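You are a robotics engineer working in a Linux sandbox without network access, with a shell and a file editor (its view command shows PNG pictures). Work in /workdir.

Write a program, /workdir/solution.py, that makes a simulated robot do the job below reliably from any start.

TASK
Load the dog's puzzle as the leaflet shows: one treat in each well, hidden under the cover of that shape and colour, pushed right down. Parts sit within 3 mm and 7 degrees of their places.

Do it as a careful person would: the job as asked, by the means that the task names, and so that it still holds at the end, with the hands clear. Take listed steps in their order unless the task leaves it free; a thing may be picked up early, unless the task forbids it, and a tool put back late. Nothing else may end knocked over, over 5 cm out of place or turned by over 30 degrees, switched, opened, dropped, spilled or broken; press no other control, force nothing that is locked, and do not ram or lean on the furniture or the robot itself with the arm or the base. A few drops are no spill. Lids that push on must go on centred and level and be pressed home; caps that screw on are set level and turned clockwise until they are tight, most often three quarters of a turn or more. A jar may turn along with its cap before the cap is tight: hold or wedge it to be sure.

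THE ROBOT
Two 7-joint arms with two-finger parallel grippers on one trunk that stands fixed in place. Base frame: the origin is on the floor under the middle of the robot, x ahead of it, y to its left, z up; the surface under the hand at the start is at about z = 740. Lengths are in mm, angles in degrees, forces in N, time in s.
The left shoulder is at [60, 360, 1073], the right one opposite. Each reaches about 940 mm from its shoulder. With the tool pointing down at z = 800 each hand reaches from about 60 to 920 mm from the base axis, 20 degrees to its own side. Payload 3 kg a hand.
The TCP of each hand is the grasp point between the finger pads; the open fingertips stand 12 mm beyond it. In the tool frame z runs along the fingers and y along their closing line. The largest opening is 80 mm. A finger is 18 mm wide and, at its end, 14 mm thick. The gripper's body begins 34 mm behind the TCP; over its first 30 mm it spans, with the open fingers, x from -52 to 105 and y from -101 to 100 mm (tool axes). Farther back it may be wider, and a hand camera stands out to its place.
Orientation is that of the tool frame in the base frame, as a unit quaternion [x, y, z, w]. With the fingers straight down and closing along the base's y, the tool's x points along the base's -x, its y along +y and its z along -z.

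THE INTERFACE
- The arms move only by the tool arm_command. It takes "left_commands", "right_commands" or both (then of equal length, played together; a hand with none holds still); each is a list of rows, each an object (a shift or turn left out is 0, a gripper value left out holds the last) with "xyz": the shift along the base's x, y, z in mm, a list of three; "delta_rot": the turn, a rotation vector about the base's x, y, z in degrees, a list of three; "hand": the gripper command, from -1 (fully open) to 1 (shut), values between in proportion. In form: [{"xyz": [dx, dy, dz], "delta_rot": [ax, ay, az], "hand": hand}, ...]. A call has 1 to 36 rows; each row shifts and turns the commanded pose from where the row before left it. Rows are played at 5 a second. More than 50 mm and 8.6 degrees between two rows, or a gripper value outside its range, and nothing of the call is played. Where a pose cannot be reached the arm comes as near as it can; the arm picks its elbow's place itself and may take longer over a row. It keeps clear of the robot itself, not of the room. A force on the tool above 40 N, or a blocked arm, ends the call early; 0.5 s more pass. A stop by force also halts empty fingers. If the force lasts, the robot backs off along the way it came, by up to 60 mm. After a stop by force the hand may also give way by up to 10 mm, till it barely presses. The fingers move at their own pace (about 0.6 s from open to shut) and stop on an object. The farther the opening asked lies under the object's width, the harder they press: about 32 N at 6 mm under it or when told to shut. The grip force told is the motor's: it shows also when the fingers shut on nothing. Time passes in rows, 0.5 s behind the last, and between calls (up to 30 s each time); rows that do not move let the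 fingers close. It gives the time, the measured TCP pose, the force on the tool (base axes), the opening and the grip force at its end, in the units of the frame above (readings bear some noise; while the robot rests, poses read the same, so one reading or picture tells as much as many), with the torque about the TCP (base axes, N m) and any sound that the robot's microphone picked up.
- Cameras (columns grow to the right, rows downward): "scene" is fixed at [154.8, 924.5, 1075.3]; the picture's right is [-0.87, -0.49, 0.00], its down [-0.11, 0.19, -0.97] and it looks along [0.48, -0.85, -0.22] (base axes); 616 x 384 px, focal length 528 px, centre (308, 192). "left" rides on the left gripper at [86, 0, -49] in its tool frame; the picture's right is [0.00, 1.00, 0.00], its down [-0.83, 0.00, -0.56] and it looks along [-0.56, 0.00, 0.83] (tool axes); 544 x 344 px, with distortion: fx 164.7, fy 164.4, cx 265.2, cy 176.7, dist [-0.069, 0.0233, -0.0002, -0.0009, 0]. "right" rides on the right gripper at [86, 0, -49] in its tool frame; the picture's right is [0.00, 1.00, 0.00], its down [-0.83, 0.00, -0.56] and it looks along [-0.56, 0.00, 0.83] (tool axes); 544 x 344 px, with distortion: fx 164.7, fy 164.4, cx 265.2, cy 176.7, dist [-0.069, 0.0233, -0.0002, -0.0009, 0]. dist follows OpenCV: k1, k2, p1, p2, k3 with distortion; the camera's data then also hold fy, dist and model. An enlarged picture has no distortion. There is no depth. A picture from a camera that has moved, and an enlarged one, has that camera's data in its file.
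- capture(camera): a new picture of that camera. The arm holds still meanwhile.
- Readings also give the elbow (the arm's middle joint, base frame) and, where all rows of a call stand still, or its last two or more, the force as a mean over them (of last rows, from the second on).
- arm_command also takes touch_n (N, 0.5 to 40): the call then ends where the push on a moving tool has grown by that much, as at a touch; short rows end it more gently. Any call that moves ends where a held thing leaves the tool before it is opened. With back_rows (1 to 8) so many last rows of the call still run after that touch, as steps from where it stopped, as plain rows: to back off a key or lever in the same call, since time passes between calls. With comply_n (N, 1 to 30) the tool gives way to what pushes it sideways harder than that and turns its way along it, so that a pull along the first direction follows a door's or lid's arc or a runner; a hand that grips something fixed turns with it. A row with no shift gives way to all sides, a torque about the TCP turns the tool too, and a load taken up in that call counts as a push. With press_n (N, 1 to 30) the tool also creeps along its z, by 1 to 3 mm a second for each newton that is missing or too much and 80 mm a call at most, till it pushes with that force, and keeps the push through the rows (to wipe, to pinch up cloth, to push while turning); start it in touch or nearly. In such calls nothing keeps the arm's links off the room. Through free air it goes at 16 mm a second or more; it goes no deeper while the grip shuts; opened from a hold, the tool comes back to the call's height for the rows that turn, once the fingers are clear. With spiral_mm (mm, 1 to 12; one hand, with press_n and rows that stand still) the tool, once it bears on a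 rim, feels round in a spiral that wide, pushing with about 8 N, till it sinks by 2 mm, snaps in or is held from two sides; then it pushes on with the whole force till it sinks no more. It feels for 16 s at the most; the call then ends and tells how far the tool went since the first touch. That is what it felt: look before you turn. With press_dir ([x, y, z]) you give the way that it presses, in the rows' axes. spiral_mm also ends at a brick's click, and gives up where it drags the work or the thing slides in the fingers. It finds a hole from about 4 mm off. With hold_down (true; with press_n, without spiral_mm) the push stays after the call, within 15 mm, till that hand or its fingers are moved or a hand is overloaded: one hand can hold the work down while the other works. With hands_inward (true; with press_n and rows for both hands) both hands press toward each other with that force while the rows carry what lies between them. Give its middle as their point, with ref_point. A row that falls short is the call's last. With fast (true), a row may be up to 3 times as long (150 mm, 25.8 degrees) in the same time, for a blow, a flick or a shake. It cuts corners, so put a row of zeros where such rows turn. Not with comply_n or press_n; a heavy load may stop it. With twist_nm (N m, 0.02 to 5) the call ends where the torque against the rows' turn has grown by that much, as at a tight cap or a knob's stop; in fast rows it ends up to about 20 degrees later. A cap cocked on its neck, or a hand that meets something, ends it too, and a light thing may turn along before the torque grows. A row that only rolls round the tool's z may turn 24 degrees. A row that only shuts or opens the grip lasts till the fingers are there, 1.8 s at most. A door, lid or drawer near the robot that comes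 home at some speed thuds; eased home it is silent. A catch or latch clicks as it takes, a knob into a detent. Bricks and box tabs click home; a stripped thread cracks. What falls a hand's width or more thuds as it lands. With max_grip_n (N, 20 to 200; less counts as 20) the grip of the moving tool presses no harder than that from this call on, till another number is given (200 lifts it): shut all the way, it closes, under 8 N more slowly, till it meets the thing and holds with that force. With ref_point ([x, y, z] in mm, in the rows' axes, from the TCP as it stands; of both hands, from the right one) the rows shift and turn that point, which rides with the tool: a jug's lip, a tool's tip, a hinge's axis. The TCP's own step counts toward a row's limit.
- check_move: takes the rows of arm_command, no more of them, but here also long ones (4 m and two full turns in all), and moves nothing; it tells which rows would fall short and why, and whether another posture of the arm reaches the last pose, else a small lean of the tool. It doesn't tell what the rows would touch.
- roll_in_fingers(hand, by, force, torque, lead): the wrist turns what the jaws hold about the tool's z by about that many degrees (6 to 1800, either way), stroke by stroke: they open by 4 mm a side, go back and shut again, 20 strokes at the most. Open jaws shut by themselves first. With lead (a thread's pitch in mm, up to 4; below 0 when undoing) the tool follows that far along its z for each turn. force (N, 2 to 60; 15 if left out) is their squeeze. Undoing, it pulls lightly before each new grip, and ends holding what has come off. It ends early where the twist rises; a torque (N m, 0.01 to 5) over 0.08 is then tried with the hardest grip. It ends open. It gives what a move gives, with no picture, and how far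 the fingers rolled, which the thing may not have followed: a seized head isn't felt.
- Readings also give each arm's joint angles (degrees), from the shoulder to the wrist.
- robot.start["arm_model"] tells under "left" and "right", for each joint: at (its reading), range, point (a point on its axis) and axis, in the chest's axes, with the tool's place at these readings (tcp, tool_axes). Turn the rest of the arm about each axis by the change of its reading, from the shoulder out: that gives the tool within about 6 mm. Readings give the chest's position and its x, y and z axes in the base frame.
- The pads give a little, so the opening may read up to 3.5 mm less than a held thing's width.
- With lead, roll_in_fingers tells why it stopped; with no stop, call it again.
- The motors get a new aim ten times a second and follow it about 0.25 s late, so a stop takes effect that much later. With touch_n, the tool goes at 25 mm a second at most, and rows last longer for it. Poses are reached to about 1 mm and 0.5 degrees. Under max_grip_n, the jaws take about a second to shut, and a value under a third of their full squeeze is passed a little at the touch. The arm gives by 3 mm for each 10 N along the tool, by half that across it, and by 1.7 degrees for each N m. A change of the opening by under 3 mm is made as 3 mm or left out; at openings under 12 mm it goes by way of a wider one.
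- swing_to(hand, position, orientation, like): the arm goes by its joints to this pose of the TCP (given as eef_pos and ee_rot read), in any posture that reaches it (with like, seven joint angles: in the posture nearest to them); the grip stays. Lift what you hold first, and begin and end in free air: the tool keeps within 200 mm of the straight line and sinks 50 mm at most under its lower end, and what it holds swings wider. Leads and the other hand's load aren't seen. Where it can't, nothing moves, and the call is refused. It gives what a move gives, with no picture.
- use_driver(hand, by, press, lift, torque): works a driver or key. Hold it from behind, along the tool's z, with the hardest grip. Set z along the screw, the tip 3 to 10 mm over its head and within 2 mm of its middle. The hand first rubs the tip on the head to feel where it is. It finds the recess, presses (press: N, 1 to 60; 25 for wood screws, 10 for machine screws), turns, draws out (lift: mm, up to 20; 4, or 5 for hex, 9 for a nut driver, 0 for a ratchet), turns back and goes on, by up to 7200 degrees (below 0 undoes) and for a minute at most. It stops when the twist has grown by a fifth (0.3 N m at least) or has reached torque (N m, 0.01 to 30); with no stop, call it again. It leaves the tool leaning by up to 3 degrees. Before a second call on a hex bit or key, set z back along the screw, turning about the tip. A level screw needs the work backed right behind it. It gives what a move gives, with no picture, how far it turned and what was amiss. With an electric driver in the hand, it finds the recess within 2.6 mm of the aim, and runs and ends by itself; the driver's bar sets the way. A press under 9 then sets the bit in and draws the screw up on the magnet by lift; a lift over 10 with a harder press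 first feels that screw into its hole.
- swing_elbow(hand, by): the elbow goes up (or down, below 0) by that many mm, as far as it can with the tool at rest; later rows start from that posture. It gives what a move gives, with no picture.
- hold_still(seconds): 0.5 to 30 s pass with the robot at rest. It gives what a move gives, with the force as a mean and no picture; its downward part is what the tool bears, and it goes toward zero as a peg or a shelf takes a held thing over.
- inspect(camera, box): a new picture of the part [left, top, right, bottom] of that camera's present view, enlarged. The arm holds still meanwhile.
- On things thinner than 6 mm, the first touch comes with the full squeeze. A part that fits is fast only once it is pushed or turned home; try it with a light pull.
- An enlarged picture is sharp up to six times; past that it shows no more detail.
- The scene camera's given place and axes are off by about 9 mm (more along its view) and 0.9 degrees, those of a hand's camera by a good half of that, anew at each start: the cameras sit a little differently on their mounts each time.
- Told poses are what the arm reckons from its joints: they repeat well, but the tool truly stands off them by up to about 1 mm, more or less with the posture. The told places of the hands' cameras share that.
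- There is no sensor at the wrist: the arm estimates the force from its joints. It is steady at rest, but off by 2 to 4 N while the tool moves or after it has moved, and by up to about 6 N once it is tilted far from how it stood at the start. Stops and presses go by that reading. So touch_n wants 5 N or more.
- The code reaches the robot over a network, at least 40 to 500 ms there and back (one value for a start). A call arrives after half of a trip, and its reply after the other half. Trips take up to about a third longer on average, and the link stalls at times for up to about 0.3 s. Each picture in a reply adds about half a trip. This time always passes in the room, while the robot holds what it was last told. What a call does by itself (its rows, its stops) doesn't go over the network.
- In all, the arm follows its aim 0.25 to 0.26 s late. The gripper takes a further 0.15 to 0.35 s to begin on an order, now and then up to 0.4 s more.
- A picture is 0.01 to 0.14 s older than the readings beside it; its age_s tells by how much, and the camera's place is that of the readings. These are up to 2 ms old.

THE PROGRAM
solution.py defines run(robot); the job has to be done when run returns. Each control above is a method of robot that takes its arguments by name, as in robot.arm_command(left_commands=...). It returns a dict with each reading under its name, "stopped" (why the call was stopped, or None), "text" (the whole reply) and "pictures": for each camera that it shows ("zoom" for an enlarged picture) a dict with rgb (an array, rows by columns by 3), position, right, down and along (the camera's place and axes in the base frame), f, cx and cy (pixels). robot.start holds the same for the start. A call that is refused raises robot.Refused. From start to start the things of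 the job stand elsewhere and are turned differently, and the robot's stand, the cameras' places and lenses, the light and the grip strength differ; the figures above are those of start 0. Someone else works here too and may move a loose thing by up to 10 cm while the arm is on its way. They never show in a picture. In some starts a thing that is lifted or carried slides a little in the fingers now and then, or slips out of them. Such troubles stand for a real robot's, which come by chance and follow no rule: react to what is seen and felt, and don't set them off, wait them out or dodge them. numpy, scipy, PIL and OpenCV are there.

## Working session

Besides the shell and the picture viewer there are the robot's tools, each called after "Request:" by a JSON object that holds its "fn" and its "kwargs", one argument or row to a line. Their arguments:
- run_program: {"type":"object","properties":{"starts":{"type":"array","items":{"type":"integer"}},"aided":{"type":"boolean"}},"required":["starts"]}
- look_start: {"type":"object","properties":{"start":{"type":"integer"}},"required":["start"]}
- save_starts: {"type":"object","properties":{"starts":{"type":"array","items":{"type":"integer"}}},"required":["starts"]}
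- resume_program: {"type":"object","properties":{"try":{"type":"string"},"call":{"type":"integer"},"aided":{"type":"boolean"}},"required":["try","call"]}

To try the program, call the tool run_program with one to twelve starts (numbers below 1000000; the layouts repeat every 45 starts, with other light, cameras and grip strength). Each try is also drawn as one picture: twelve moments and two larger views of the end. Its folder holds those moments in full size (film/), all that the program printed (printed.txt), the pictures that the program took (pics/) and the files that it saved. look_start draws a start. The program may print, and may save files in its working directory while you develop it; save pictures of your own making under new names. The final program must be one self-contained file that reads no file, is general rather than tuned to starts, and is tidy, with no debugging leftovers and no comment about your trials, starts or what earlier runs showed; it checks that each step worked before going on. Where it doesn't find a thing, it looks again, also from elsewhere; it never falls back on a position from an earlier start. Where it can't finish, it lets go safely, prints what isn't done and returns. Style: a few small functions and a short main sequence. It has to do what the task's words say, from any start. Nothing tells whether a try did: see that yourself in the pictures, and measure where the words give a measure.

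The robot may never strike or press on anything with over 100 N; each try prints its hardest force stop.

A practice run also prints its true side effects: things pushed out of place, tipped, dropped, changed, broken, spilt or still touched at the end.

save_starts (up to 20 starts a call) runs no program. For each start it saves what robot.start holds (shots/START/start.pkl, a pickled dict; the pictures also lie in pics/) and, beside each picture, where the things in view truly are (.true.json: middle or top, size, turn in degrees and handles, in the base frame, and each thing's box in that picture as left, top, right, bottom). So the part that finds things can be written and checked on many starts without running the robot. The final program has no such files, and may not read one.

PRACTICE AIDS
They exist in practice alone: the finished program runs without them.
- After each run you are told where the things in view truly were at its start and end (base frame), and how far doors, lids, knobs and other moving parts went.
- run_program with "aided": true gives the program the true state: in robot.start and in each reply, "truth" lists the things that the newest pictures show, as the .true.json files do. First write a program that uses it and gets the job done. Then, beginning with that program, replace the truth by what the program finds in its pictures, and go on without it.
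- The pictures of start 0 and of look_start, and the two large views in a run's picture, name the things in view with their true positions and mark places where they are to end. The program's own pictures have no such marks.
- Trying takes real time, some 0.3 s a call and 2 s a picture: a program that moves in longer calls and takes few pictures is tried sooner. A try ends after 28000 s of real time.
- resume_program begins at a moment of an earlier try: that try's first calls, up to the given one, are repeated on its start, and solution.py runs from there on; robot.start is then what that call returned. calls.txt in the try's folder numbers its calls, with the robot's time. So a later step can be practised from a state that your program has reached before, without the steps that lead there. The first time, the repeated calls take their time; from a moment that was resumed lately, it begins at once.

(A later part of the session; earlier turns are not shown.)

```bash
cd /workdir; ls; cat build.sh; wc -l src/* dev/hooks.py; cat src/a_see.py
```

```text
__pycache__
build.sh
dev
pics
runs
shots
solution.py
src
start0
#!/bin/bash
cd /workdir
cat src/[a-z]_*.py > solution.py
[ "$1" = final ] || cat dev/hooks.py >> solution.py
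python3 -m py_compile solution.py && wc -l solution.py
  427 src/a_see.py
  131 src/b_arm.py
  250 src/c_plan.py
  373 src/d_job.py
   83 dev/hooks.py
 1264 total
"""Loads the dog's puzzle: a treat into each well, then each cover onto its well, in the leaflet's order.

Every part has a known shape, so it is measured by fitting its silhouette to the hand cameras' pictures.
Lengths are in mm, angles in degrees, poses are 4 x 4 matrices. An "aim" is a tool pose as
[x, y, z, yaw, lean], where lean tips the fingers about their closing line, away from the camera.
"""
from collections import Counter, namedtuple
from contextlib import suppress
from functools import lru_cache
from itertools import islice, product

import cv2
import numpy as np
from scipy.ndimage import map_coordinates
from scipy.spatial.transform import Rotation

TABLE, TRAY, BOARD, RIM = 740.0, 744.0, 770.0, 779.0
WELLS = {"red": (-95, 41), "blue": (0, 41), "yellow": (95, 41), "purple": (52, -40.5), "green": (-52, -41)}
RIM_WIDTH = 6.25
LEAFLET_WIDTH, LEAFLET_HEIGHT, LEAFLET_SLANT = 420, 265, 0.55
STEPS = [("treat", well) for well in WELLS] + [(well, well) for well in WELLS]

CARRY, HOVER, LOOKOUT = 830.0, 860.0, 1050.0
REACH, OPENING, GRIP_HEIGHT, SQUEEZE = 717, 20, 11, 20
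TRIES = 16
STILL = {"xyz": [0, 0, 0]}


# ---------------------------------------------------------------- geometry

def nudge(v):
    """The pose of a shift v[:3] and a rotation vector v[3:]."""
    pose = np.eye(4)
    pose[:3, :3], pose[:3, 3] = cv2.Rodrigues(np.radians(np.asarray(v[3:], float)))[0], v[:3]
    return pose


def upright(x, y, z, yaw=0.0):
    return nudge([x, y, z, 0, 0, yaw])


def pitched(angle):
    return nudge([0, 0, 0, 0, angle, 0])


def tool_pose(aim):
    return upright(*aim[:4]) @ pitched(180 - aim[4])


def moved(pose, points):
    return np.asarray(points, float) @ pose[:3, :3].T + pose[:3, 3]


def wrap(angle, period=360):
    return (angle + period / 2) % period - period / 2


def yaw_of(pose):
    return np.degrees(np.arctan2(pose[1, 0], pose[0, 0]))


def tilt_of(pose):
    return np.degrees(np.arccos(np.clip(pose[2, 2], -1, 1)))


def apart(a, b):
    return np.linalg.norm(a[:2, 3] - b[:2, 3])


def heading(angle):
    return np.array([np.cos(np.radians(angle)), np.sin(np.radians(angle))])


def circle(radius, angles):
    return radius * heading(angles).T


def block(xs, ys, zs, step=1000):
    """Points through a box, its corners included."""
    axes = [np.linspace(a, b, int(np.ceil(abs(b - a) / step)) + 1) for a, b in (xs, ys, zs)]
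    return np.array(list(product(*axes)), float)


def prism(core, layers):
    """Points round a convex polygon, grown by a radius at each (height, radius) of layers."""
    normals = circle(1, np.arange(2.5, 360, 5))
    corners = core[np.argmax(normals @ core.T, axis=1)]
    return np.vstack([np.c_[corners + radius * normals, np.full(len(normals), z)] for z, radius in layers])


def evenly(loop, count):
    """That many points at equal distances along a closed polygon."""
    loop = np.vstack([loop, loop[:1]])
    along = np.r_[0, np.cumsum(np.linalg.norm(np.diff(loop, axis=0), axis=1))]
    return np.column_stack([np.interp(np.arange(count) / count * along[-1], along, axis) for axis in loop.T])


# ---------------------------------------------------------------- the kit

# solid, lip, rim: points round the part, along the middle of its wall, and round its well; half: half its height;
# colour: the two ends and the half width of its streak in the log-chroma plane; period: the turn that maps the
# shape onto itself; turns: tool yaws, from the part's own, that put the pads on two opposite sides.
Kind = namedtuple("Kind", "label solid lip rim half colour period turns")


def cover(label, core, radius, colour, period, turn):
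    core = np.array(core, float)
    shoulder = [(15.8 + z, radius - 3.25 + r) for r, z in circle(3.1, range(0, 91, 30))]
    solid = prism(core, [(-19, radius - 1.5), (-17.85, radius - 0.35)] + shoulder)
    lip = evenly(prism(core, [(0, radius - 1.9)]), 48)
    rim = prism(core, [(-0.7, radius + RIM_WIDTH), (RIM - BOARD, radius + RIM_WIDTH)])
    return Kind(f"{label} cover", solid, lip, rim, 19, colour, period, range(0, 360, turn))


SQUARE = np.array([[1, 1], [-1, 1], [-1, -1], [1, -1]], float)
ARCH = np.r_[circle(17, np.arange(0, 181, 5)) + [0, 2], [[-17, -19], [17, -19]]]
CUBE = prism(6.22 * SQUARE, [(side * (6.2 + z), r) for r, z in circle(2.7, range(0, 91, 30)) for side in (1, -1)])
SLAB = block((-150, 150), (-95, 95), (0, 0))
KINDS = {
    "red": cover("red", [[0, 0]], 21.5, (1.1 - 0.1j, 2.4 - 0.4j, 0.5), 30, 30),
    "blue": cover("blue", 17 * SQUARE, 3, (-0.48 + 0.48j, -1.3 + 0.9j, 0.38), 90, 90),
    "yellow": cover("yellow", circle(20.8, range(0, 360, 60)), 3, (0.12 - 0.68j, 0.25 - 2.2j, 0.2), 60, 60),
    "purple": cover("purple", ARCH, 3, (0.32 + 0.54j, 0.7 + 1.4j, 0.33), 360, 90),
    "green": cover("green", [[8, 0], [-8, 0]], 19.5, (-0.45 - 0.5j, -1.2 - 1j, 0.39), 180, 90),
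    "treat": Kind("treat", CUBE, None, None, 9, (0.32 - 0.03j, 0.65 - 0.44j, 0.135), 90, range(0, 360, 90)),
}


def finger_blocks(gap, step=1000):
    """Tip and root of both fingers, in the tool frame."""
    return [block((-10, 10), (side * (gap / 2 + inner), side * (gap / 2 + outer)), zs, step)
            for side in (1, -1) for inner, outer, zs in ((0, 14.5, (-7, 12)), (2, 26, (-36, -12)))]


# ---------------------------------------------------------------- seeing

class Picture:
    """A hand camera's picture, with the camera's and the tool's pose when it was taken."""

    def __init__(self, shot, correction, tool, gap, cast):
        self.shot, self.tool, self.gap, self.cast = shot, tool, gap, cast
        self.rgb = shot["rgb"].astype(np.float32)
        self.told = camera_pose(shot)
        self.correct(correction)
        self.chroma = log_chroma(cv2.GaussianBlur(self.rgb, (0, 0), 0.7)) - cast
        self.share = lru_cache(None)(self.share)

    def correct(self, correction):
        self.from_base = np.linalg.inv(self.told @ correction)

    def eye(self, pose):
        """The camera's place in the frame of that pose."""
        return np.linalg.inv(self.from_base @ pose)[:3, 3]

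    def pixels(self, points):
        return lens(self.shot, moved(self.from_base, points))

    def share(self, name):
        """How much each pixel has the colour of that kind, from 0 to 1."""
        pale, deep, width = KINDS[name].colour
        nearest = pale + (deep - pale) * np.clip(((self.chroma - pale) / (deep - pale)).real, 0, 1)
        return np.clip(2.5 - 2 * np.abs(self.chroma - nearest) / width, 0, 1)

    def clear(self, solids=()):
        """1 where neither the hand nor one of these convex solids is in the way."""
        mask = np.ones(self.rgb.shape[:2], np.uint8)
        hand = finger_blocks(self.gap) + [block((-20, 20), (-100, 100), (-46, -32), 20)]
        for points in [moved(self.tool, part) for part in hand] + list(solids):
            corners = np.clip(self.pixels(points), -5000, 5000).astype(np.int32)
            cv2.fillConvexPoly(mask, cv2.convexHull(corners), 0)
        return cv2.erode(mask, np.ones((7, 7), np.uint8))

    def spread(self, image, points):
        """The image's values where a grid of points is seen; nan where it isn't."""
        pixels = (self.pixels(points) - 0.5).astype(np.float32)
        image = np.where(self.clear(), image, np.nan).astype(np.float32)
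        return cv2.remap(image, pixels, None, cv2.INTER_LINEAR, borderValue=np.nan)


def camera_pose(shot):
    pose = np.eye(4)
    pose[:3] = np.column_stack([shot[key] for key in ("right", "down", "along", "position")])
    return pose


def lens(shot, points):
    """Pixels of points given in the camera's frame."""
    depth = np.maximum(points[..., 2], 1)
    x, y = points[..., 0] / depth, points[..., 1] / depth
    k1, k2, p1, p2, _ = shot.get("dist", (0, 0, 0, 0, 0))
    r2 = x * x + y * y
    gain = 1 + k1 * r2 + k2 * r2 * r2
    x, y = x * gain + 2 * p1 * x * y + p2 * (r2 + 2 * x * x), y * gain + p1 * (r2 + 2 * y * y) + 2 * p2 * x * y
    return np.stack([shot["cx"] + shot["f"] * x, shot["cy"] + shot.get("fy", shot["f"]) * y], axis=-1)


def log_chroma(rgb):
    red, green, blue = np.moveaxis(np.log(rgb + 8.0), -1, 0)
    return red - green + 1j * (blue - green)


def sample(image, pixels):
    return map_coordinates(image, [pixels[..., 1] - 0.5, pixels[..., 0] - 0.5], order=1)


class Outline:
    """The edges of a colour that lie within reach of a convex solid's silhouette in one picture."""
    SAMPLES = 80

    def __init__(self, picture, share, clear, points, reach):
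        self.shot = picture.shot
        self.scale = max(points[:, 2].mean(), 20) / self.shot["f"]
        pixels = lens(self.shot, points)
        hull = cv2.convexHull(pixels.astype(np.float32), returnPoints=False)[:, 0]
        sides = pixels[np.roll(hull, -1)] - pixels[hull]
        lengths = np.linalg.norm(sides, axis=1)
        ends = np.cumsum(lengths)
        along = (np.arange(self.SAMPLES) + 0.5) / self.SAMPLES * ends[-1]
        i = np.searchsorted(ends, along)
        self.a, self.b, self.t = hull[i], np.roll(hull, -1)[i], (1 - (ends[i] - along) / lengths[i])[:, None]
        self.normals = np.c_[sides[i, 1], -sides[i, 0]] / lengths[i, None]
        spots = self.spots(points)
        self.visible = sample(clear, spots) > 0

        offsets = np.arange(-(span := int(min(reach / self.scale, 60)) + 5), span + 0.1, 0.5)
        rays = spots[:, None] + offsets[:, None] * self.normals[:, None]
        inside = np.where(sample(clear, rays) > 0, sample(share, rays), np.nan)
        means = np.mean([inside[:, k:k + len(offsets) - 5] for k in range(6)], axis=0)
        steps = np.nan_to_num(means[:, :-7] - means[:, 7:])
        best = np.argmax(steps - 0.25 * np.abs(offsets[6:-6]) / span, axis=1)
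        self.found = self.visible & (steps[np.arange(self.SAMPLES), best] > 0.4)
        self.edges, contrast = self.sharpen(picture.rgb, spots + offsets[best + 6, None] * self.normals)
        self.trust = (contrast ** 2 / (contrast ** 2 + 15 ** 2))[self.found]

    def sharpen(self, rgb, edges):
        """Moves each edge to where its two sides' colours are mixed half and half, and tells their contrast."""
        rays = edges[:, None] + np.linspace(-3, 3, 13)[:, None] * self.normals[:, None]
        colours = np.stack([sample(rgb[..., c], rays) for c in range(3)], axis=-1)
        inner, outer = colours[:, :2].mean(axis=1, keepdims=True), colours[:, -2:].mean(axis=1, keepdims=True)
        contrast = np.linalg.norm(inner - outer, axis=-1)
        mix = np.clip(((colours - outer) * (inner - outer)).sum(-1) / (contrast ** 2 + 1), 0, 1)
        return edges + 6.5 * (mix.mean(axis=1, keepdims=True) - 0.5) * self.normals, contrast[:, 0]

    def spots(self, points):
        return lens(self.shot, points[self.a]) * (1 - self.t) + lens(self.shot, points[self.b]) * self.t

    def misses(self, points):
        return (((self.spots(points) - self.edges) * self.normals).sum(axis=1) * self.scale)[self.found]


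def solve(views, scene, sigma, reaches):
    """Fits the silhouettes scene(x), one for each (picture, colour, solids in the way) of views.

    Returns x, and for each view the share of its visible outline that matches and the share that is visible.
    """
    x, sigma = np.zeros(len(sigma)), np.array(sigma, float)
    masks = [(picture, picture.share(name), picture.clear(solids)) for picture, name, solids in views]
    for reach in reaches:
        outlines = [Outline(*mask, points, reach) for mask, points in zip(masks, scene(x))]

        def misses(x):
            return np.concatenate([outline.misses(points) for outline, points in zip(outlines, scene(x))])

        slopes = np.column_stack([(misses(x + 0.01 * unit) - misses(x)) / 0.01 for unit in np.eye(len(x))])
        trust = np.concatenate([outline.trust for outline in outlines])
        for _ in range(3):
            errors = misses(x)
            weighted = slopes.T * trust / (1 + (4 * errors / reach) ** 2)
            x = x - np.linalg.solve(weighted @ slopes + np.diag(sigma ** -2), weighted @ errors + x / sigma ** 2)
    matches = [np.sum(np.abs(o.misses(points)) < max(0.8, 1.2 * o.scale)) / max(o.visible.sum(), 12)
               for o, points in zip(outlines, scene(x))]
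    return x, np.array(matches), np.array([o.visible.mean() for o in outlines])


def fit(pictures, solids, pose, sigma, reaches, axes=np.eye(4), in_the_way=()):
    """Refines the pose of rigidly joined (colour, points) solids. Returns it with the share that matches."""
    frame = axes.copy()
    frame[:3, 3] = pose[:3, 3]
    local = np.linalg.inv(frame) @ pose
    pairs = list(product(pictures, solids))

    def scene(x):
        return [moved(picture.from_base @ frame @ nudge(x) @ local, points) for picture, (_, points) in pairs]

    x, matches, visible = solve([(picture, name, in_the_way) for picture, (name, _) in pairs], scene, sigma, reaches)
    return frame @ nudge(x) @ local, (matches @ visible) / max(visible.sum(), 0.3)


def rims():
    return [(name, KINDS[name].rim + [*spot, 0]) for name, spot in WELLS.items()]


def calibrate(pictures, board):
    """Finds the error of a camera's mount from pictures of the board taken at different tool yaws."""
    pairs = list(product(pictures, rims()))

    def scene(x):
        mount, pose = np.linalg.inv(nudge(x[:6])), board @ upright(x[6], x[7], 0, x[8])
        return [moved(mount @ np.linalg.inv(picture.told) @ pose, points) for picture, (_, points) in pairs]

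    views = [(picture, name, ()) for picture, (name, _) in pairs]
    x, matches, visible = solve(views, scene, [5, 5, 5, 0.5, 0.5, 0.3, 20, 20, 10], [20, 14, 8, 4, 3, 3])
    return nudge(x[:6]), board @ upright(x[6], x[7], 0, x[8]), (matches @ visible) / max(visible.sum(), 1)


# ---------------------------------------------------------------- searching the table

CELL, CORNER = 3.0, np.array([280.0, -720.0])
GRID = CORNER + CELL * np.stack(np.mgrid[:280, :490], axis=-1)


def level(z):
    return np.dstack([GRID, np.broadcast_to(z, GRID.shape[:2])])


def cells(points):
    return np.round((points[..., :2] - CORNER) / CELL).astype(int)


def shifted(image, offset):
    """The map whose every cell holds what lies that far from it."""
    return np.roll(image, -np.round(np.asarray(offset) / CELL).astype(int), axis=(0, 1))


def disc_mean(image, outer, inner=0):
    radii = CELL * np.hypot(*np.mgrid[-18:19, -18:19])
    kernel = ((radii <= outer) & (radii >= inner)).astype(np.float32)
    return cv2.filter2D(np.nan_to_num(image).astype(np.float32), -1, kernel / kernel.sum())


def seen_mean(maps):
    return np.nansum(maps, axis=0) / np.maximum(np.isfinite(maps).sum(axis=0), 1)


def peaks(scores, least, spacing):
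    """Yields the cells of a map's highest peaks."""
    scores = scores.copy()
    while scores.max() > least:
        cell = np.unravel_index(scores.argmax(), scores.shape)
        yield cell
        scores[np.linalg.norm(GRID - GRID[cell], axis=-1) < spacing] = -1


def spot_board(pictures):
    """The rough pose at which all five wells show their colours, or None."""
    maps = {name: disc_mean(seen_mean([p.spread(p.share(name), level(RIM - 3)) for p in pictures]), 26, 14)
            for name in WELLS}
    yaws = np.arange(0, 360, 3)
    scores = np.array([sum(shifted(maps[name], moved(upright(0, 0, 0, yaw), [*spot, 0])[:2])
                           for name, spot in WELLS.items()) for yaw in yaws])
    turn, *cell = np.unravel_index(scores.argmax(), scores.shape)
    return upright(*GRID[tuple(cell)], BOARD, yaws[turn]) if scores.max() > 3 else None


def spot_leaflets(pictures, board):
    """Poses of the lower edges of the leaflets that lean behind the board; they are brighter than the rest."""
    half = LEAFLET_WIDTH / 2
    pairs = [((4, y, 6), (-9, y, 0)) for y in np.linspace(-half + 10, half - 10, 15)]
    pairs += [((z * LEAFLET_SLANT, side * (half - 6), z), (z * LEAFLET_SLANT, side * (half + 9), z))
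              for z in range(10, 160, 20) for side in (1, -1)]
    logs = [np.log(picture.rgb.mean(axis=2) + 8) for picture in pictures]
    maps = {z: np.array([p.spread(log, level(TABLE + z)) for p, log in zip(pictures, logs)])
            for z in {point[2] for pair in pairs for point in pair}}

    def brightness(point, yaw):
        return np.array([shifted(m, moved(upright(0, 0, 0, yaw), point)[:2]) for m in maps[point[2]]])

    yaws = np.arange(-24, 25, 2)
    scores = np.array([np.mean([seen_mean(np.clip((brightness(a, yaw) - brightness(b, yaw)) / 0.15, -1, 1))
                                for a, b in pairs], axis=0) for yaw in yaws])
    return [upright(*GRID[cell], TABLE, yaws[scores[(slice(None), *cell)].argmax()])
            for cell in peaks(scores.max(axis=0) * (GRID[..., 0] > board[0, 3] + 90), 0.55, 350)]


def footprints(picture, name, ground):
    """Where a column of a part's height, standing on the ground map, shows that part's colour throughout."""
    share, half = picture.share(name), KINDS[name].half
    return np.min([picture.spread(share, level(ground + half * k)) for k in (0.3, 1, 1.7)], axis=0)


def spot_parts(picture, name, ground):
    """Scores each cell for holding the middle of a part of that kind."""
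    prints, half = footprints(picture, name, ground), KINDS[name].half
    return disc_mean(prints, 0.8 * half) - 1.5 * disc_mean(prints, 2.6 * half, 1.9 * half)


def fit_standing(picture, name, pose):
    """The best pose of a part that stands near that one, whatever its yaw."""
    tries = [fit([picture], [(name, KINDS[name].solid)], pose @ upright(0, 0, 0, yaw), [10, 10, 0.3, 0.1, 0.1, 20],
                 [12, 8, 5, 3, 2, 1.5]) for yaw in range(0, KINDS[name].period, 30)]
    return max(tries, key=lambda found: found[1])


def fit_fallen(pictures, name, pose, in_the_way):
    """The best pose of a part that lies near that one, in any attitude."""
    def fits(starts, reaches):
        return [fit(pictures, [(name, KINDS[name].solid)], start, [10, 10, 10, 20, 20, 20], reaches,
                    in_the_way=in_the_way) for start in starts]

    leans = [(0, 0), *product(range(0, 360, 60), [45]), *product(range(0, 180, 30), [90])]
    starts = [upright(*pose[:3, 3], yaw) @ pitched(lean) @ upright(0, 0, 0, spin)
              for yaw, lean in leans for spin in range(0, KINDS[name].period, 45)]
    rough = sorted(fits(starts, [20, 12, 7, 4]), key=lambda found: -found[1])
    pose, match = max(fits([start for start, _ in rough[:6]], [6, 4, 3, 2, 1.5]), key=lambda found: found[1])
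    faces = [pose @ upright(0, 0, 0, yaw) @ pitched(lean) for yaw in (0, 90) for lean in (0, 90, 180, 270)]
    if name == "treat":
        return min(faces, key=tilt_of), match
    return max(fits(faces, [4, 3, 2, 1.5]),
               key=lambda found: found[1] + hollow_below(pictures, name, found[0]) - tilt_of(found[0]) / 3000)


def hollow_below(pictures, name, pose):
    """How well the views bear out that a cover is open at its foot and not at its top: a cavity looks dark."""
    kind, votes = KINDS[name], 0

    def brightness(picture, scales, z):
        spots = np.vstack([kind.lip * scale + [0, 0, z] for scale in scales])
        return np.log(np.percentile(sample(picture.rgb.max(axis=2), picture.pixels(moved(pose, spots))), 30) + 8)

    for picture in pictures:
        eye = picture.eye(pose)
        end = np.sign(eye[2]) * kind.half
        if abs(eye[2]) - kind.half > 0.15 * np.linalg.norm(eye):
            lip = max(brightness(picture, [1], end * depth) for depth in (0.9, 0.95, 1, 1.05))
            dark = min(lip - brightness(picture, (0.2, 0.4, 0.6), end) - 0.3, 0.4)
            votes += dark if end < 0 else -max(dark, 0) / 2
    return votes
```

```bash
cd /workdir; cat src/b_arm.py src/c_plan.py
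```

```text
# ---------------------------------------------------------------- the arms

class Setback(Exception):
    """A step did not work, and the table has to be looked over again."""


def aim_of(tool):
    yaw = np.degrees(np.arctan2(-tool[0, 1], tool[1, 1]))
    fingers = upright(0, 0, 0, -yaw)[:3, :3] @ tool[:3, 2]
    return np.array([*tool[:3, 3], yaw, np.degrees(np.arctan2(fingers[0], -fingers[2]))])


def at_height(aim, z):
    return np.array([aim[0], aim[1], z, aim[3], aim[4]])


def steps(start, end, stride=45):
    count = max(np.linalg.norm(end[:3] - start[:3]) / stride, np.abs(end[3:] - start[3:]).sum() / 7, 1)
    return list(np.linspace(start, end, int(np.ceil(count)) + 1)[1:])


class Arm:
    """One arm with its gripper and its camera."""

    def __init__(self, robot, name):
        self.robot, self.name, self.side = robot, name, 1 if name == "left" else -1
        self.reading = start = robot.start
        self.shoulder = start["chest position"] + np.array(start["arm_model"][name]["point"][0]) @ start["chest axes"]
        self.lens = start["pictures"][name]
        self.mount = np.linalg.inv(self.tool) @ camera_pose(self.lens)
        self.correction, self.cast = np.eye(4), None
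        self.held = self.taken_from = None
        self.snags = []  # aims at which the arm did not arrive

    @property
    def tool(self):
        turn = Rotation.from_quat(self.reading[f"{self.name}_ee_rot"]).as_rotvec(degrees=True)
        return nudge([*self.reading[f"{self.name}_eef_pos"], *turn])

    @property
    def aim(self):
        return self.unwound(aim_of(self.tool))

    @property
    def gap(self):
        return self.reading[f"{self.name}_finger_gap"]

    def bearing(self, point):
        return np.degrees(np.arctan2(point[1] - self.shoulder[1], point[0] - self.shoulder[0]))

    def twist(self, aim):
        """How far the last joint stands from the middle of its range."""
        return wrap(aim[3] - self.bearing(aim) + 45 * self.side)

    def unwound(self, aim):
        """The same aim, with its yaw counted so that turning to it stays within the last joint's range."""
        return np.array([*aim[:3], self.twist(aim) + self.bearing(aim) - 45 * self.side, aim[4]])

    def stretch(self, tool):
        """The wrist's distance from the shoulder; the wrist lies 207 behind the TCP and 88 to the side."""
        offset = tool[:3, 3] - self.shoulder
        along = offset @ tool[:3, 2]
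        return np.hypot(along - 207, np.sqrt(offset @ offset - along ** 2) - 88)

    def command(self, rows, **options):
        gap = self.gap
        try:
            self.reading = self.robot.arm_command(**{f"{self.name}_commands": rows}, **options)
        except self.robot.Refused as refusal:
            raise Setback(f"a move of the {self.name} arm was refused: {refusal}") from None
        stopped = self.reading["stopped"]
        if self.held and (self.gap < gap / 2 or "left the tool" in (stopped or "")):
            label = KINDS[self.held.name].label
            self.set_gap(gap + 14)
            raise Setback(f"the {label} slipped out of the fingers")
        return stopped

    def move(self, *aims, stride=45, **options):
        """Goes through these aims, and tells whether it got to the last."""
        stops = [self.aim] + [self.unwound(aim) for aim in aims]
        path = [tool_pose(aim) for a, b in zip(stops, stops[1:]) for aim in steps(a, b, stride)]
        for first in range(0, len(path), 34):
            poses = [self.tool] + path[first:first + 34]
            rows = [{"xyz": (b - a)[:3, 3].tolist(),
                     "delta_rot": Rotation.from_matrix(b[:3, :3] @ a[:3, :3].T).as_rotvec(degrees=True).tolist()}
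                    for a, b in zip(poses, poses[1:])]
            stopped = self.command(rows + [STILL] * 2, **options)
            if stopped or not np.allclose(self.tool, poses[-1], atol=[0.07, 0.07, 0.07, 6]):
                return False
        return True

    def go(self, *aims, **options):
        if not self.move(*aims, **options):
            self.snags.append(self.unwound(aims[-1]))
            raise Setback(f"the {self.name} arm did not get where it was sent")

    def raise_elbow(self):
        with suppress(self.robot.Refused):
            self.reading = self.robot.swing_elbow(hand=self.name, by=300)

    def lift(self, z=HOVER):
        if self.aim[2] < z - 2:
            self.go(at_height(self.aim, z), stride=30)

    def press(self, force):
        self.command([STILL] * 6, press_n=force, press_dir=[0, 0, -1])

    def set_gap(self, gap):
        self.held = None
        if abs(gap - self.gap) > 3:
            self.command([{"hand": max(1 - gap / 40, -1)}])

    def shut(self):
        self.command([{"hand": 1}] + [STILL] * 2, max_grip_n=SQUEEZE)

    def look(self, points=None):
        """A picture of the whole view, or one enlarged round these points."""
        if points is None:
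            shot = self.robot.capture(camera=self.name)["pictures"][self.name]
        else:
            pixels = lens(self.lens, moved(np.linalg.inv(self.tool @ self.mount @ self.correction), points))
            size = np.array(self.lens["rgb"].shape[1::-1])
            low = np.clip(pixels.min(axis=0), 0, size - 24)
            box = np.r_[low, np.clip(pixels.max(axis=0), low + 24, size)].astype(int).tolist()
            shot = self.robot.inspect(camera=self.name, box=box)["pictures"]["zoom"]
        if self.cast is None:
            chroma = log_chroma(shot["rgb"][:200].astype(float))
            self.cast = np.median(chroma.real) + 1j * np.median(chroma.imag)
        return Picture(shot, self.correction, self.tool, self.gap, self.cast)


# ---------------------------------------------------------------- what is where

Part = namedtuple("Part", "name pose examined", defaults=[False])
MIDDLE = np.array([570, 0])


def points_of(part):
    return moved(part.pose, KINDS[part.name].solid)


def around(points, margin):
    low, high = points.min(axis=0) - [margin, margin, 0], points.max(axis=0) + [margin, margin, 0]
    return block(*zip(low, high))


def tops(solids):
    """A map of heights over convex solids."""
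    heights = np.full(GRID.shape[:2], TABLE, np.float32)
    for points in sorted(solids, key=lambda points: points[:, 2].max()):
        cv2.fillConvexPoly(heights, cv2.convexHull(cells(points)[:, ::-1].astype(np.int32)), points[:, 2].max())
    return heights


def grown(heights, margin):
    size = 2 * round(margin / CELL) + 1
    return cv2.dilate(heights.astype(np.float32), cv2.getStructuringElement(cv2.MORPH_ELLIPSE, (size, size)))


class Scene:
    """The arms and all that is known of the table."""

    def __init__(self, robot):
        self.arms = [Arm(robot, "left"), Arm(robot, "right")]
        self.board, self.mapped, self.leaflets = None, False, []
        self.clutter = self.bare = np.zeros(GRID.shape[:2], bool)
        self.loose = []       # parts that have been found and are still to be loaded
        self.loaded = set()   # steps that are done
        self.handled = set()  # kinds of part that may no longer stand upright

    def to_do(self):
        return [step for step in STEPS if step not in self.loaded]

    def missing(self, name):
        return sum(step[0] == name for step in self.to_do()) > sum(part.name == name for part in self.loose)

    def floor(self, well):
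        return self.board @ upright(*WELLS[well], 0)

    def rim(self, well):
        return moved(self.floor(well), KINDS[well].rim)

    def seat(self, name, well):
        return self.floor(well) @ upright(0, 0, KINDS[name].half)

    def parts(self):
        return self.loose + [Part(name, self.seat(name, well)) for name, well in self.loaded]

    def heights(self, without=None):
        fixtures = [] if self.board is None else [moved(self.board, SLAB), *map(self.rim, WELLS)]
        heights = tops(fixtures + [points_of(part) for part in self.parts() if part is not without])
        for leaflet in self.leaflets:
            x, y, _ = np.moveaxis(moved(np.linalg.inv(leaflet), level(TABLE)), -1, 0)
            ramp = np.clip((x + 5) / LEAFLET_SLANT, 0, LEAFLET_HEIGHT) * (np.abs(y) < LEAFLET_WIDTH / 2 + 5)
            heights = np.maximum(heights, TABLE + ramp)
        return heights

    def free_spots(self, without):
        """Places on the bare table, well clear of everything, and near both arms."""
        free = self.bare & (self.heights(without) <= TABLE) & np.all(np.abs(GRID - MIDDLE) < [230, 520], axis=-1)
        room = CELL * cv2.distanceTransform(free.astype(np.uint8), cv2.DIST_L2, 3)
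        reach = np.max([np.linalg.norm(GRID - arm.shoulder[:2], axis=-1) for arm in self.arms], axis=0)
        scores = np.where(room > 45, 1000 + 4 * np.minimum(room, 85) - np.maximum(reach, 620), 0)
        return [GRID[cell] for cell in islice(peaks(scores, 0, 90), 6)]


# ---------------------------------------------------------------- choosing grips and paths

BODY = np.vstack([block((-20, 20), (-102, 102), (-110, -34), 14), block((-53, -30), (-14, 14), (-82, -46), 14),
                  block((30, 108), (-14, 14), (-95, -50), 14), block((-44, 44), (-44, 90), (-300, -110), 30)])

# A grip's turn and lean are the tool's, in the part's frame; its skew is a turn that the closing jaws take out of
# the part; its shift moves the pads toward the wrist. The TURNING ones can roll a part over by a quarter turn.
Grip = namedtuple("Grip", "turn lean skew shift")
Route = namedtuple("Route", "cost arm grip goal")
Drag = namedtuple("Drag", "cost arm start end")
DIRECT = list(product((0, 10, -10), [0], [0]))
REACHING = list(product((0, 10, 20, 30, -15, -30, -40), (0, 20, -20), (0, 8)))
TURNING = list(product((35, 60, 90, 120, 150, 180, -60, -90, -120, -145), [0], [4]))


@lru_cache
def hand_points(gap):
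    return np.vstack(finger_blocks(gap, 8) + [BODY])


@lru_cache
def width(name, turn):
    return round(np.ptp(KINDS[name].solid[:, :2] @ heading(turn + 90)))


def opening(part, grip):
    return width(part.name, grip.turn) + (OPENING / 2 if part.examined and not grip.skew else OPENING)


def headroom(points, heights):
    rows, columns = np.clip(cells(points), 0, np.array(heights.shape) - 1).T
    return points[:, 2] - heights[rows, columns]


def grip_pose(pose, grip):
    """The tool's pose on a part. Over the board, the fingertips stay above the wells' rims."""
    rise = GRIP_HEIGHT * np.sign(90 - abs(grip.lean))
    tool = pose @ upright(0, 0, 0, grip.turn) @ tool_pose([-np.sign(grip.lean) * grip.shift, 0, rise, 0, grip.lean])
    if pose[2, 3] > BOARD:
        tool[2, 3] = max(tool[2, 3], RIM + 14)
    return tool


def taking_aim(pose, grip):
    return aim_of(grip_pose(pose @ upright(0, 0, 0, grip.skew), grip))


class Planner:
    """Rates tool poses, and the ways of carrying one part."""

    def __init__(self, scene, part):
        self.arms, self.part, self.name = scene.arms, part, part.name
        heights = scene.heights(without=part)
        self.tight, self.roomy = grown(heights, 3), grown(np.maximum(heights, TABLE + 30 * scene.clutter), 15)
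        self.strain = lru_cache(None)(self.strain)

    def strain(self, arm, gap, *aim):
        """How awkward a tool pose is: infinite where it is out of reach or the hand would touch something."""
        tool, twist = tool_pose(aim), abs(arm.twist(aim))
        stretch, outward = arm.stretch(tool), tool[:2, 2] @ heading(arm.bearing(aim))
        if stretch > REACH or twist > 152 - abs(aim[4]) / 2 or outward > 0.75 or abs(aim[4]) > 70:
            return np.inf
        points = moved(tool, hand_points(gap))
        snags = sum(np.allclose(snag, arm.unwound(aim), atol=[25, 25, 200, 20, 15]) for snag in arm.snags)
        if headroom(points, self.tight).min() < 1 or snags > 1:
            return np.inf
        cramped = headroom(points, self.roomy).min() < 1
        at_limits = max(stretch - REACH + 30, 340 - stretch, 0) / 15
        return (twist / 110) ** 4 + abs(aim[4]) / 8 + at_limits + 3 * cramped + 6 * snags

    def effort(self, arm, grip, pose):
        """What it costs to hold the part at that pose, with the tool's yaw there. The jaws close on the level."""
        slant = abs(pose[2, :2] @ heading(grip.turn + 90))
        if slant > 0.55:
            return np.inf, 0
        aim = arm.unwound(aim_of(grip_pose(pose, grip)))
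        return 6 * slant + self.strain(arm, opening(self.part, grip), *aim.round()), aim[3]

    def router(self, goals, styles):
        """A function that tells the easiest route from a pose to one of these (pose, further cost) goals."""
        grips = [Grip(turn, *style) for turn, style in product(KINDS[self.name].turns, styles)]

        @lru_cache(None)
        def ends(arm, grip):
            rated = [(*self.effort(arm, grip, goal), goal, further) for goal, further in goals]
            return [(cost + further, yaw, goal) for cost, yaw, goal, further in rated if cost < np.inf]

        def easiest(pose):
            routes = []
            for arm, grip in product(self.arms, grips):
                cost, yaw = self.effort(arm, grip, pose @ upright(0, 0, 0, grip.skew))
                cost += width(self.name, grip.turn) / 5 + abs(grip.skew) / 7 + grip.shift / 6
                routes += [Route(cost + rest + abs(end_yaw - yaw) / 200 + apart(pose, goal) / 500, arm, grip, goal)
                           for rest, end_yaw, goal in (ends(arm, grip) if cost < np.inf else ())]
            return min(routes, key=lambda route: route.cost, default=None)

        return easiest


def alike(name, pose):
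    return [pose @ upright(0, 0, 0, yaw) for yaw in range(0, 360, KINDS[name].period)]


def stands(scene, part, lying):
    """Poses in which the part could be put down on the table, upright or on its side."""
    kind = KINDS[part.name]
    rests = [pitched(90) @ upright(0, 0, 0, -turn) for turn in kind.turns if turn < kind.period]
    return [upright(*spot, TABLE - moved(rest, kind.solid)[:, 2].min(), yaw) @ rest
            for spot in scene.free_spots(part) for rest in (rests if lying else [np.eye(4)])
            for yaw in range(0, 360 if lying else kind.period, 30)]


def plan(scene, part, seat):
    """A route to the seat; failing that, to a stand from which there is one; failing that, to one a step before."""
    planner, goals = Planner(scene, part), [(goal, 0) for goal in alike(part.name, seat)]
    for styles, lying in ((DIRECT, False), (REACHING + TURNING, True)):
        easiest = planner.router(goals, styles)
        if route := easiest(part.pose):
            return route
        goals = [(goal, route.cost) for stand in stands(scene, part, lying) if (route := easiest(stand))
                 for goal in alike(part.name, stand)]
    return planner.router(goals, TURNING)(part.pose)


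def plan_drag(scene, part):
    """The easiest way to draw a part toward open table with one fingertip on its top, or None."""
    planner, points, drags = Planner(scene, part), points_of(part), []
    top = points[points[:, 2] > points[:, 2].max() - 1].mean(axis=0) - [0, 0, 4]

    def hindrance(way):
        swept = np.vstack([points + [*way * share, 0] for share in (0.3, 0.6, 1)])
        blocked = np.maximum(-headroom(swept, planner.tight), 0).mean()
        return 10 * blocked + np.linalg.norm(top[:2] + way - MIDDLE) / 5

    ways = sorted((hindrance(way), *way) for way in circle(70, np.arange(0, 360, 30)))[:4]
    for arm, yaw, lean, side, shift in product(scene.arms, range(0, 360, 10), range(-60, 46, 15), (47, -47), (0, 8)):
        tip = moved(tool_pose([0, 0, 0, yaw, lean]), [9 * np.sign(lean), side, 12])
        start = np.array([*top - tip - [shift, 0, 0], yaw, lean])
        if (strain := planner.strain(arm, 80, *start) + shift / 2) < np.inf:
            ends = [(cost, start + [*way, 0, 0, 0]) for cost, *way in ways]
            drags += [Drag(strain + cost + planner.strain(arm, 80, *end), arm, start, end) for cost, end in ends]
    return min((drag for drag in drags if drag.cost < np.inf), key=lambda drag: drag.cost, default=None)


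def travel(scene, arm, aim):
    """Parks the other arm, then takes this one to the aim along the lowest path that clears everything."""
    for other in scene.arms:
        if other is not arm:
            park(other)
    heights = grown(np.maximum(scene.heights(), TABLE + 35 * scene.clutter), 6)
    body = np.vstack([hand_points(round(arm.gap)), block((-28, 28), (-28, 28), (0, 35 if arm.held else 0), 12)])
    start, end = arm.aim, arm.unwound(aim)
    lowest = max(start[2], CARRY) if arm.held else max(start[2], end[2], HOVER)
    for z, retreat in [*product((CARRY, 845, HOVER), (0, 80)), (930, 0), (930, 160), (1000, 80), (LOOKOUT, 0)]:
        ends = [at_height(stop, max(z, lowest)) for stop in (start, end)]
        turning = [stop - [retreat, 0, 0, 0, 0] for stop in ends] if retreat else []
        stops = [ends[0], *turning, ends[1]]
        path = [tool_pose(step) for a, b in zip(stops, stops[1:]) for step in steps(a, b, 15)]
        if all(headroom(moved(tool, body), heights).min() > 4 and arm.stretch(tool) < REACH + 3 for tool in path[:-1]):
            break
    if arm.held:
        arm.lift(stops[0][2])
    else:
        arm.raise_elbow()
    arm.go(*stops, end, stride=35 if arm.held else 45)


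def park(arm):
    home = np.array([380, 520 * arm.side, LOOKOUT, 0, 0])
    if np.linalg.norm(arm.aim - home) > 10:
        arm.go(at_height(arm.aim - [20, 0, 0, 0, 0], max(arm.aim[2], LOOKOUT - 60)))
        arm.raise_elbow()
        arm.go(home)
```

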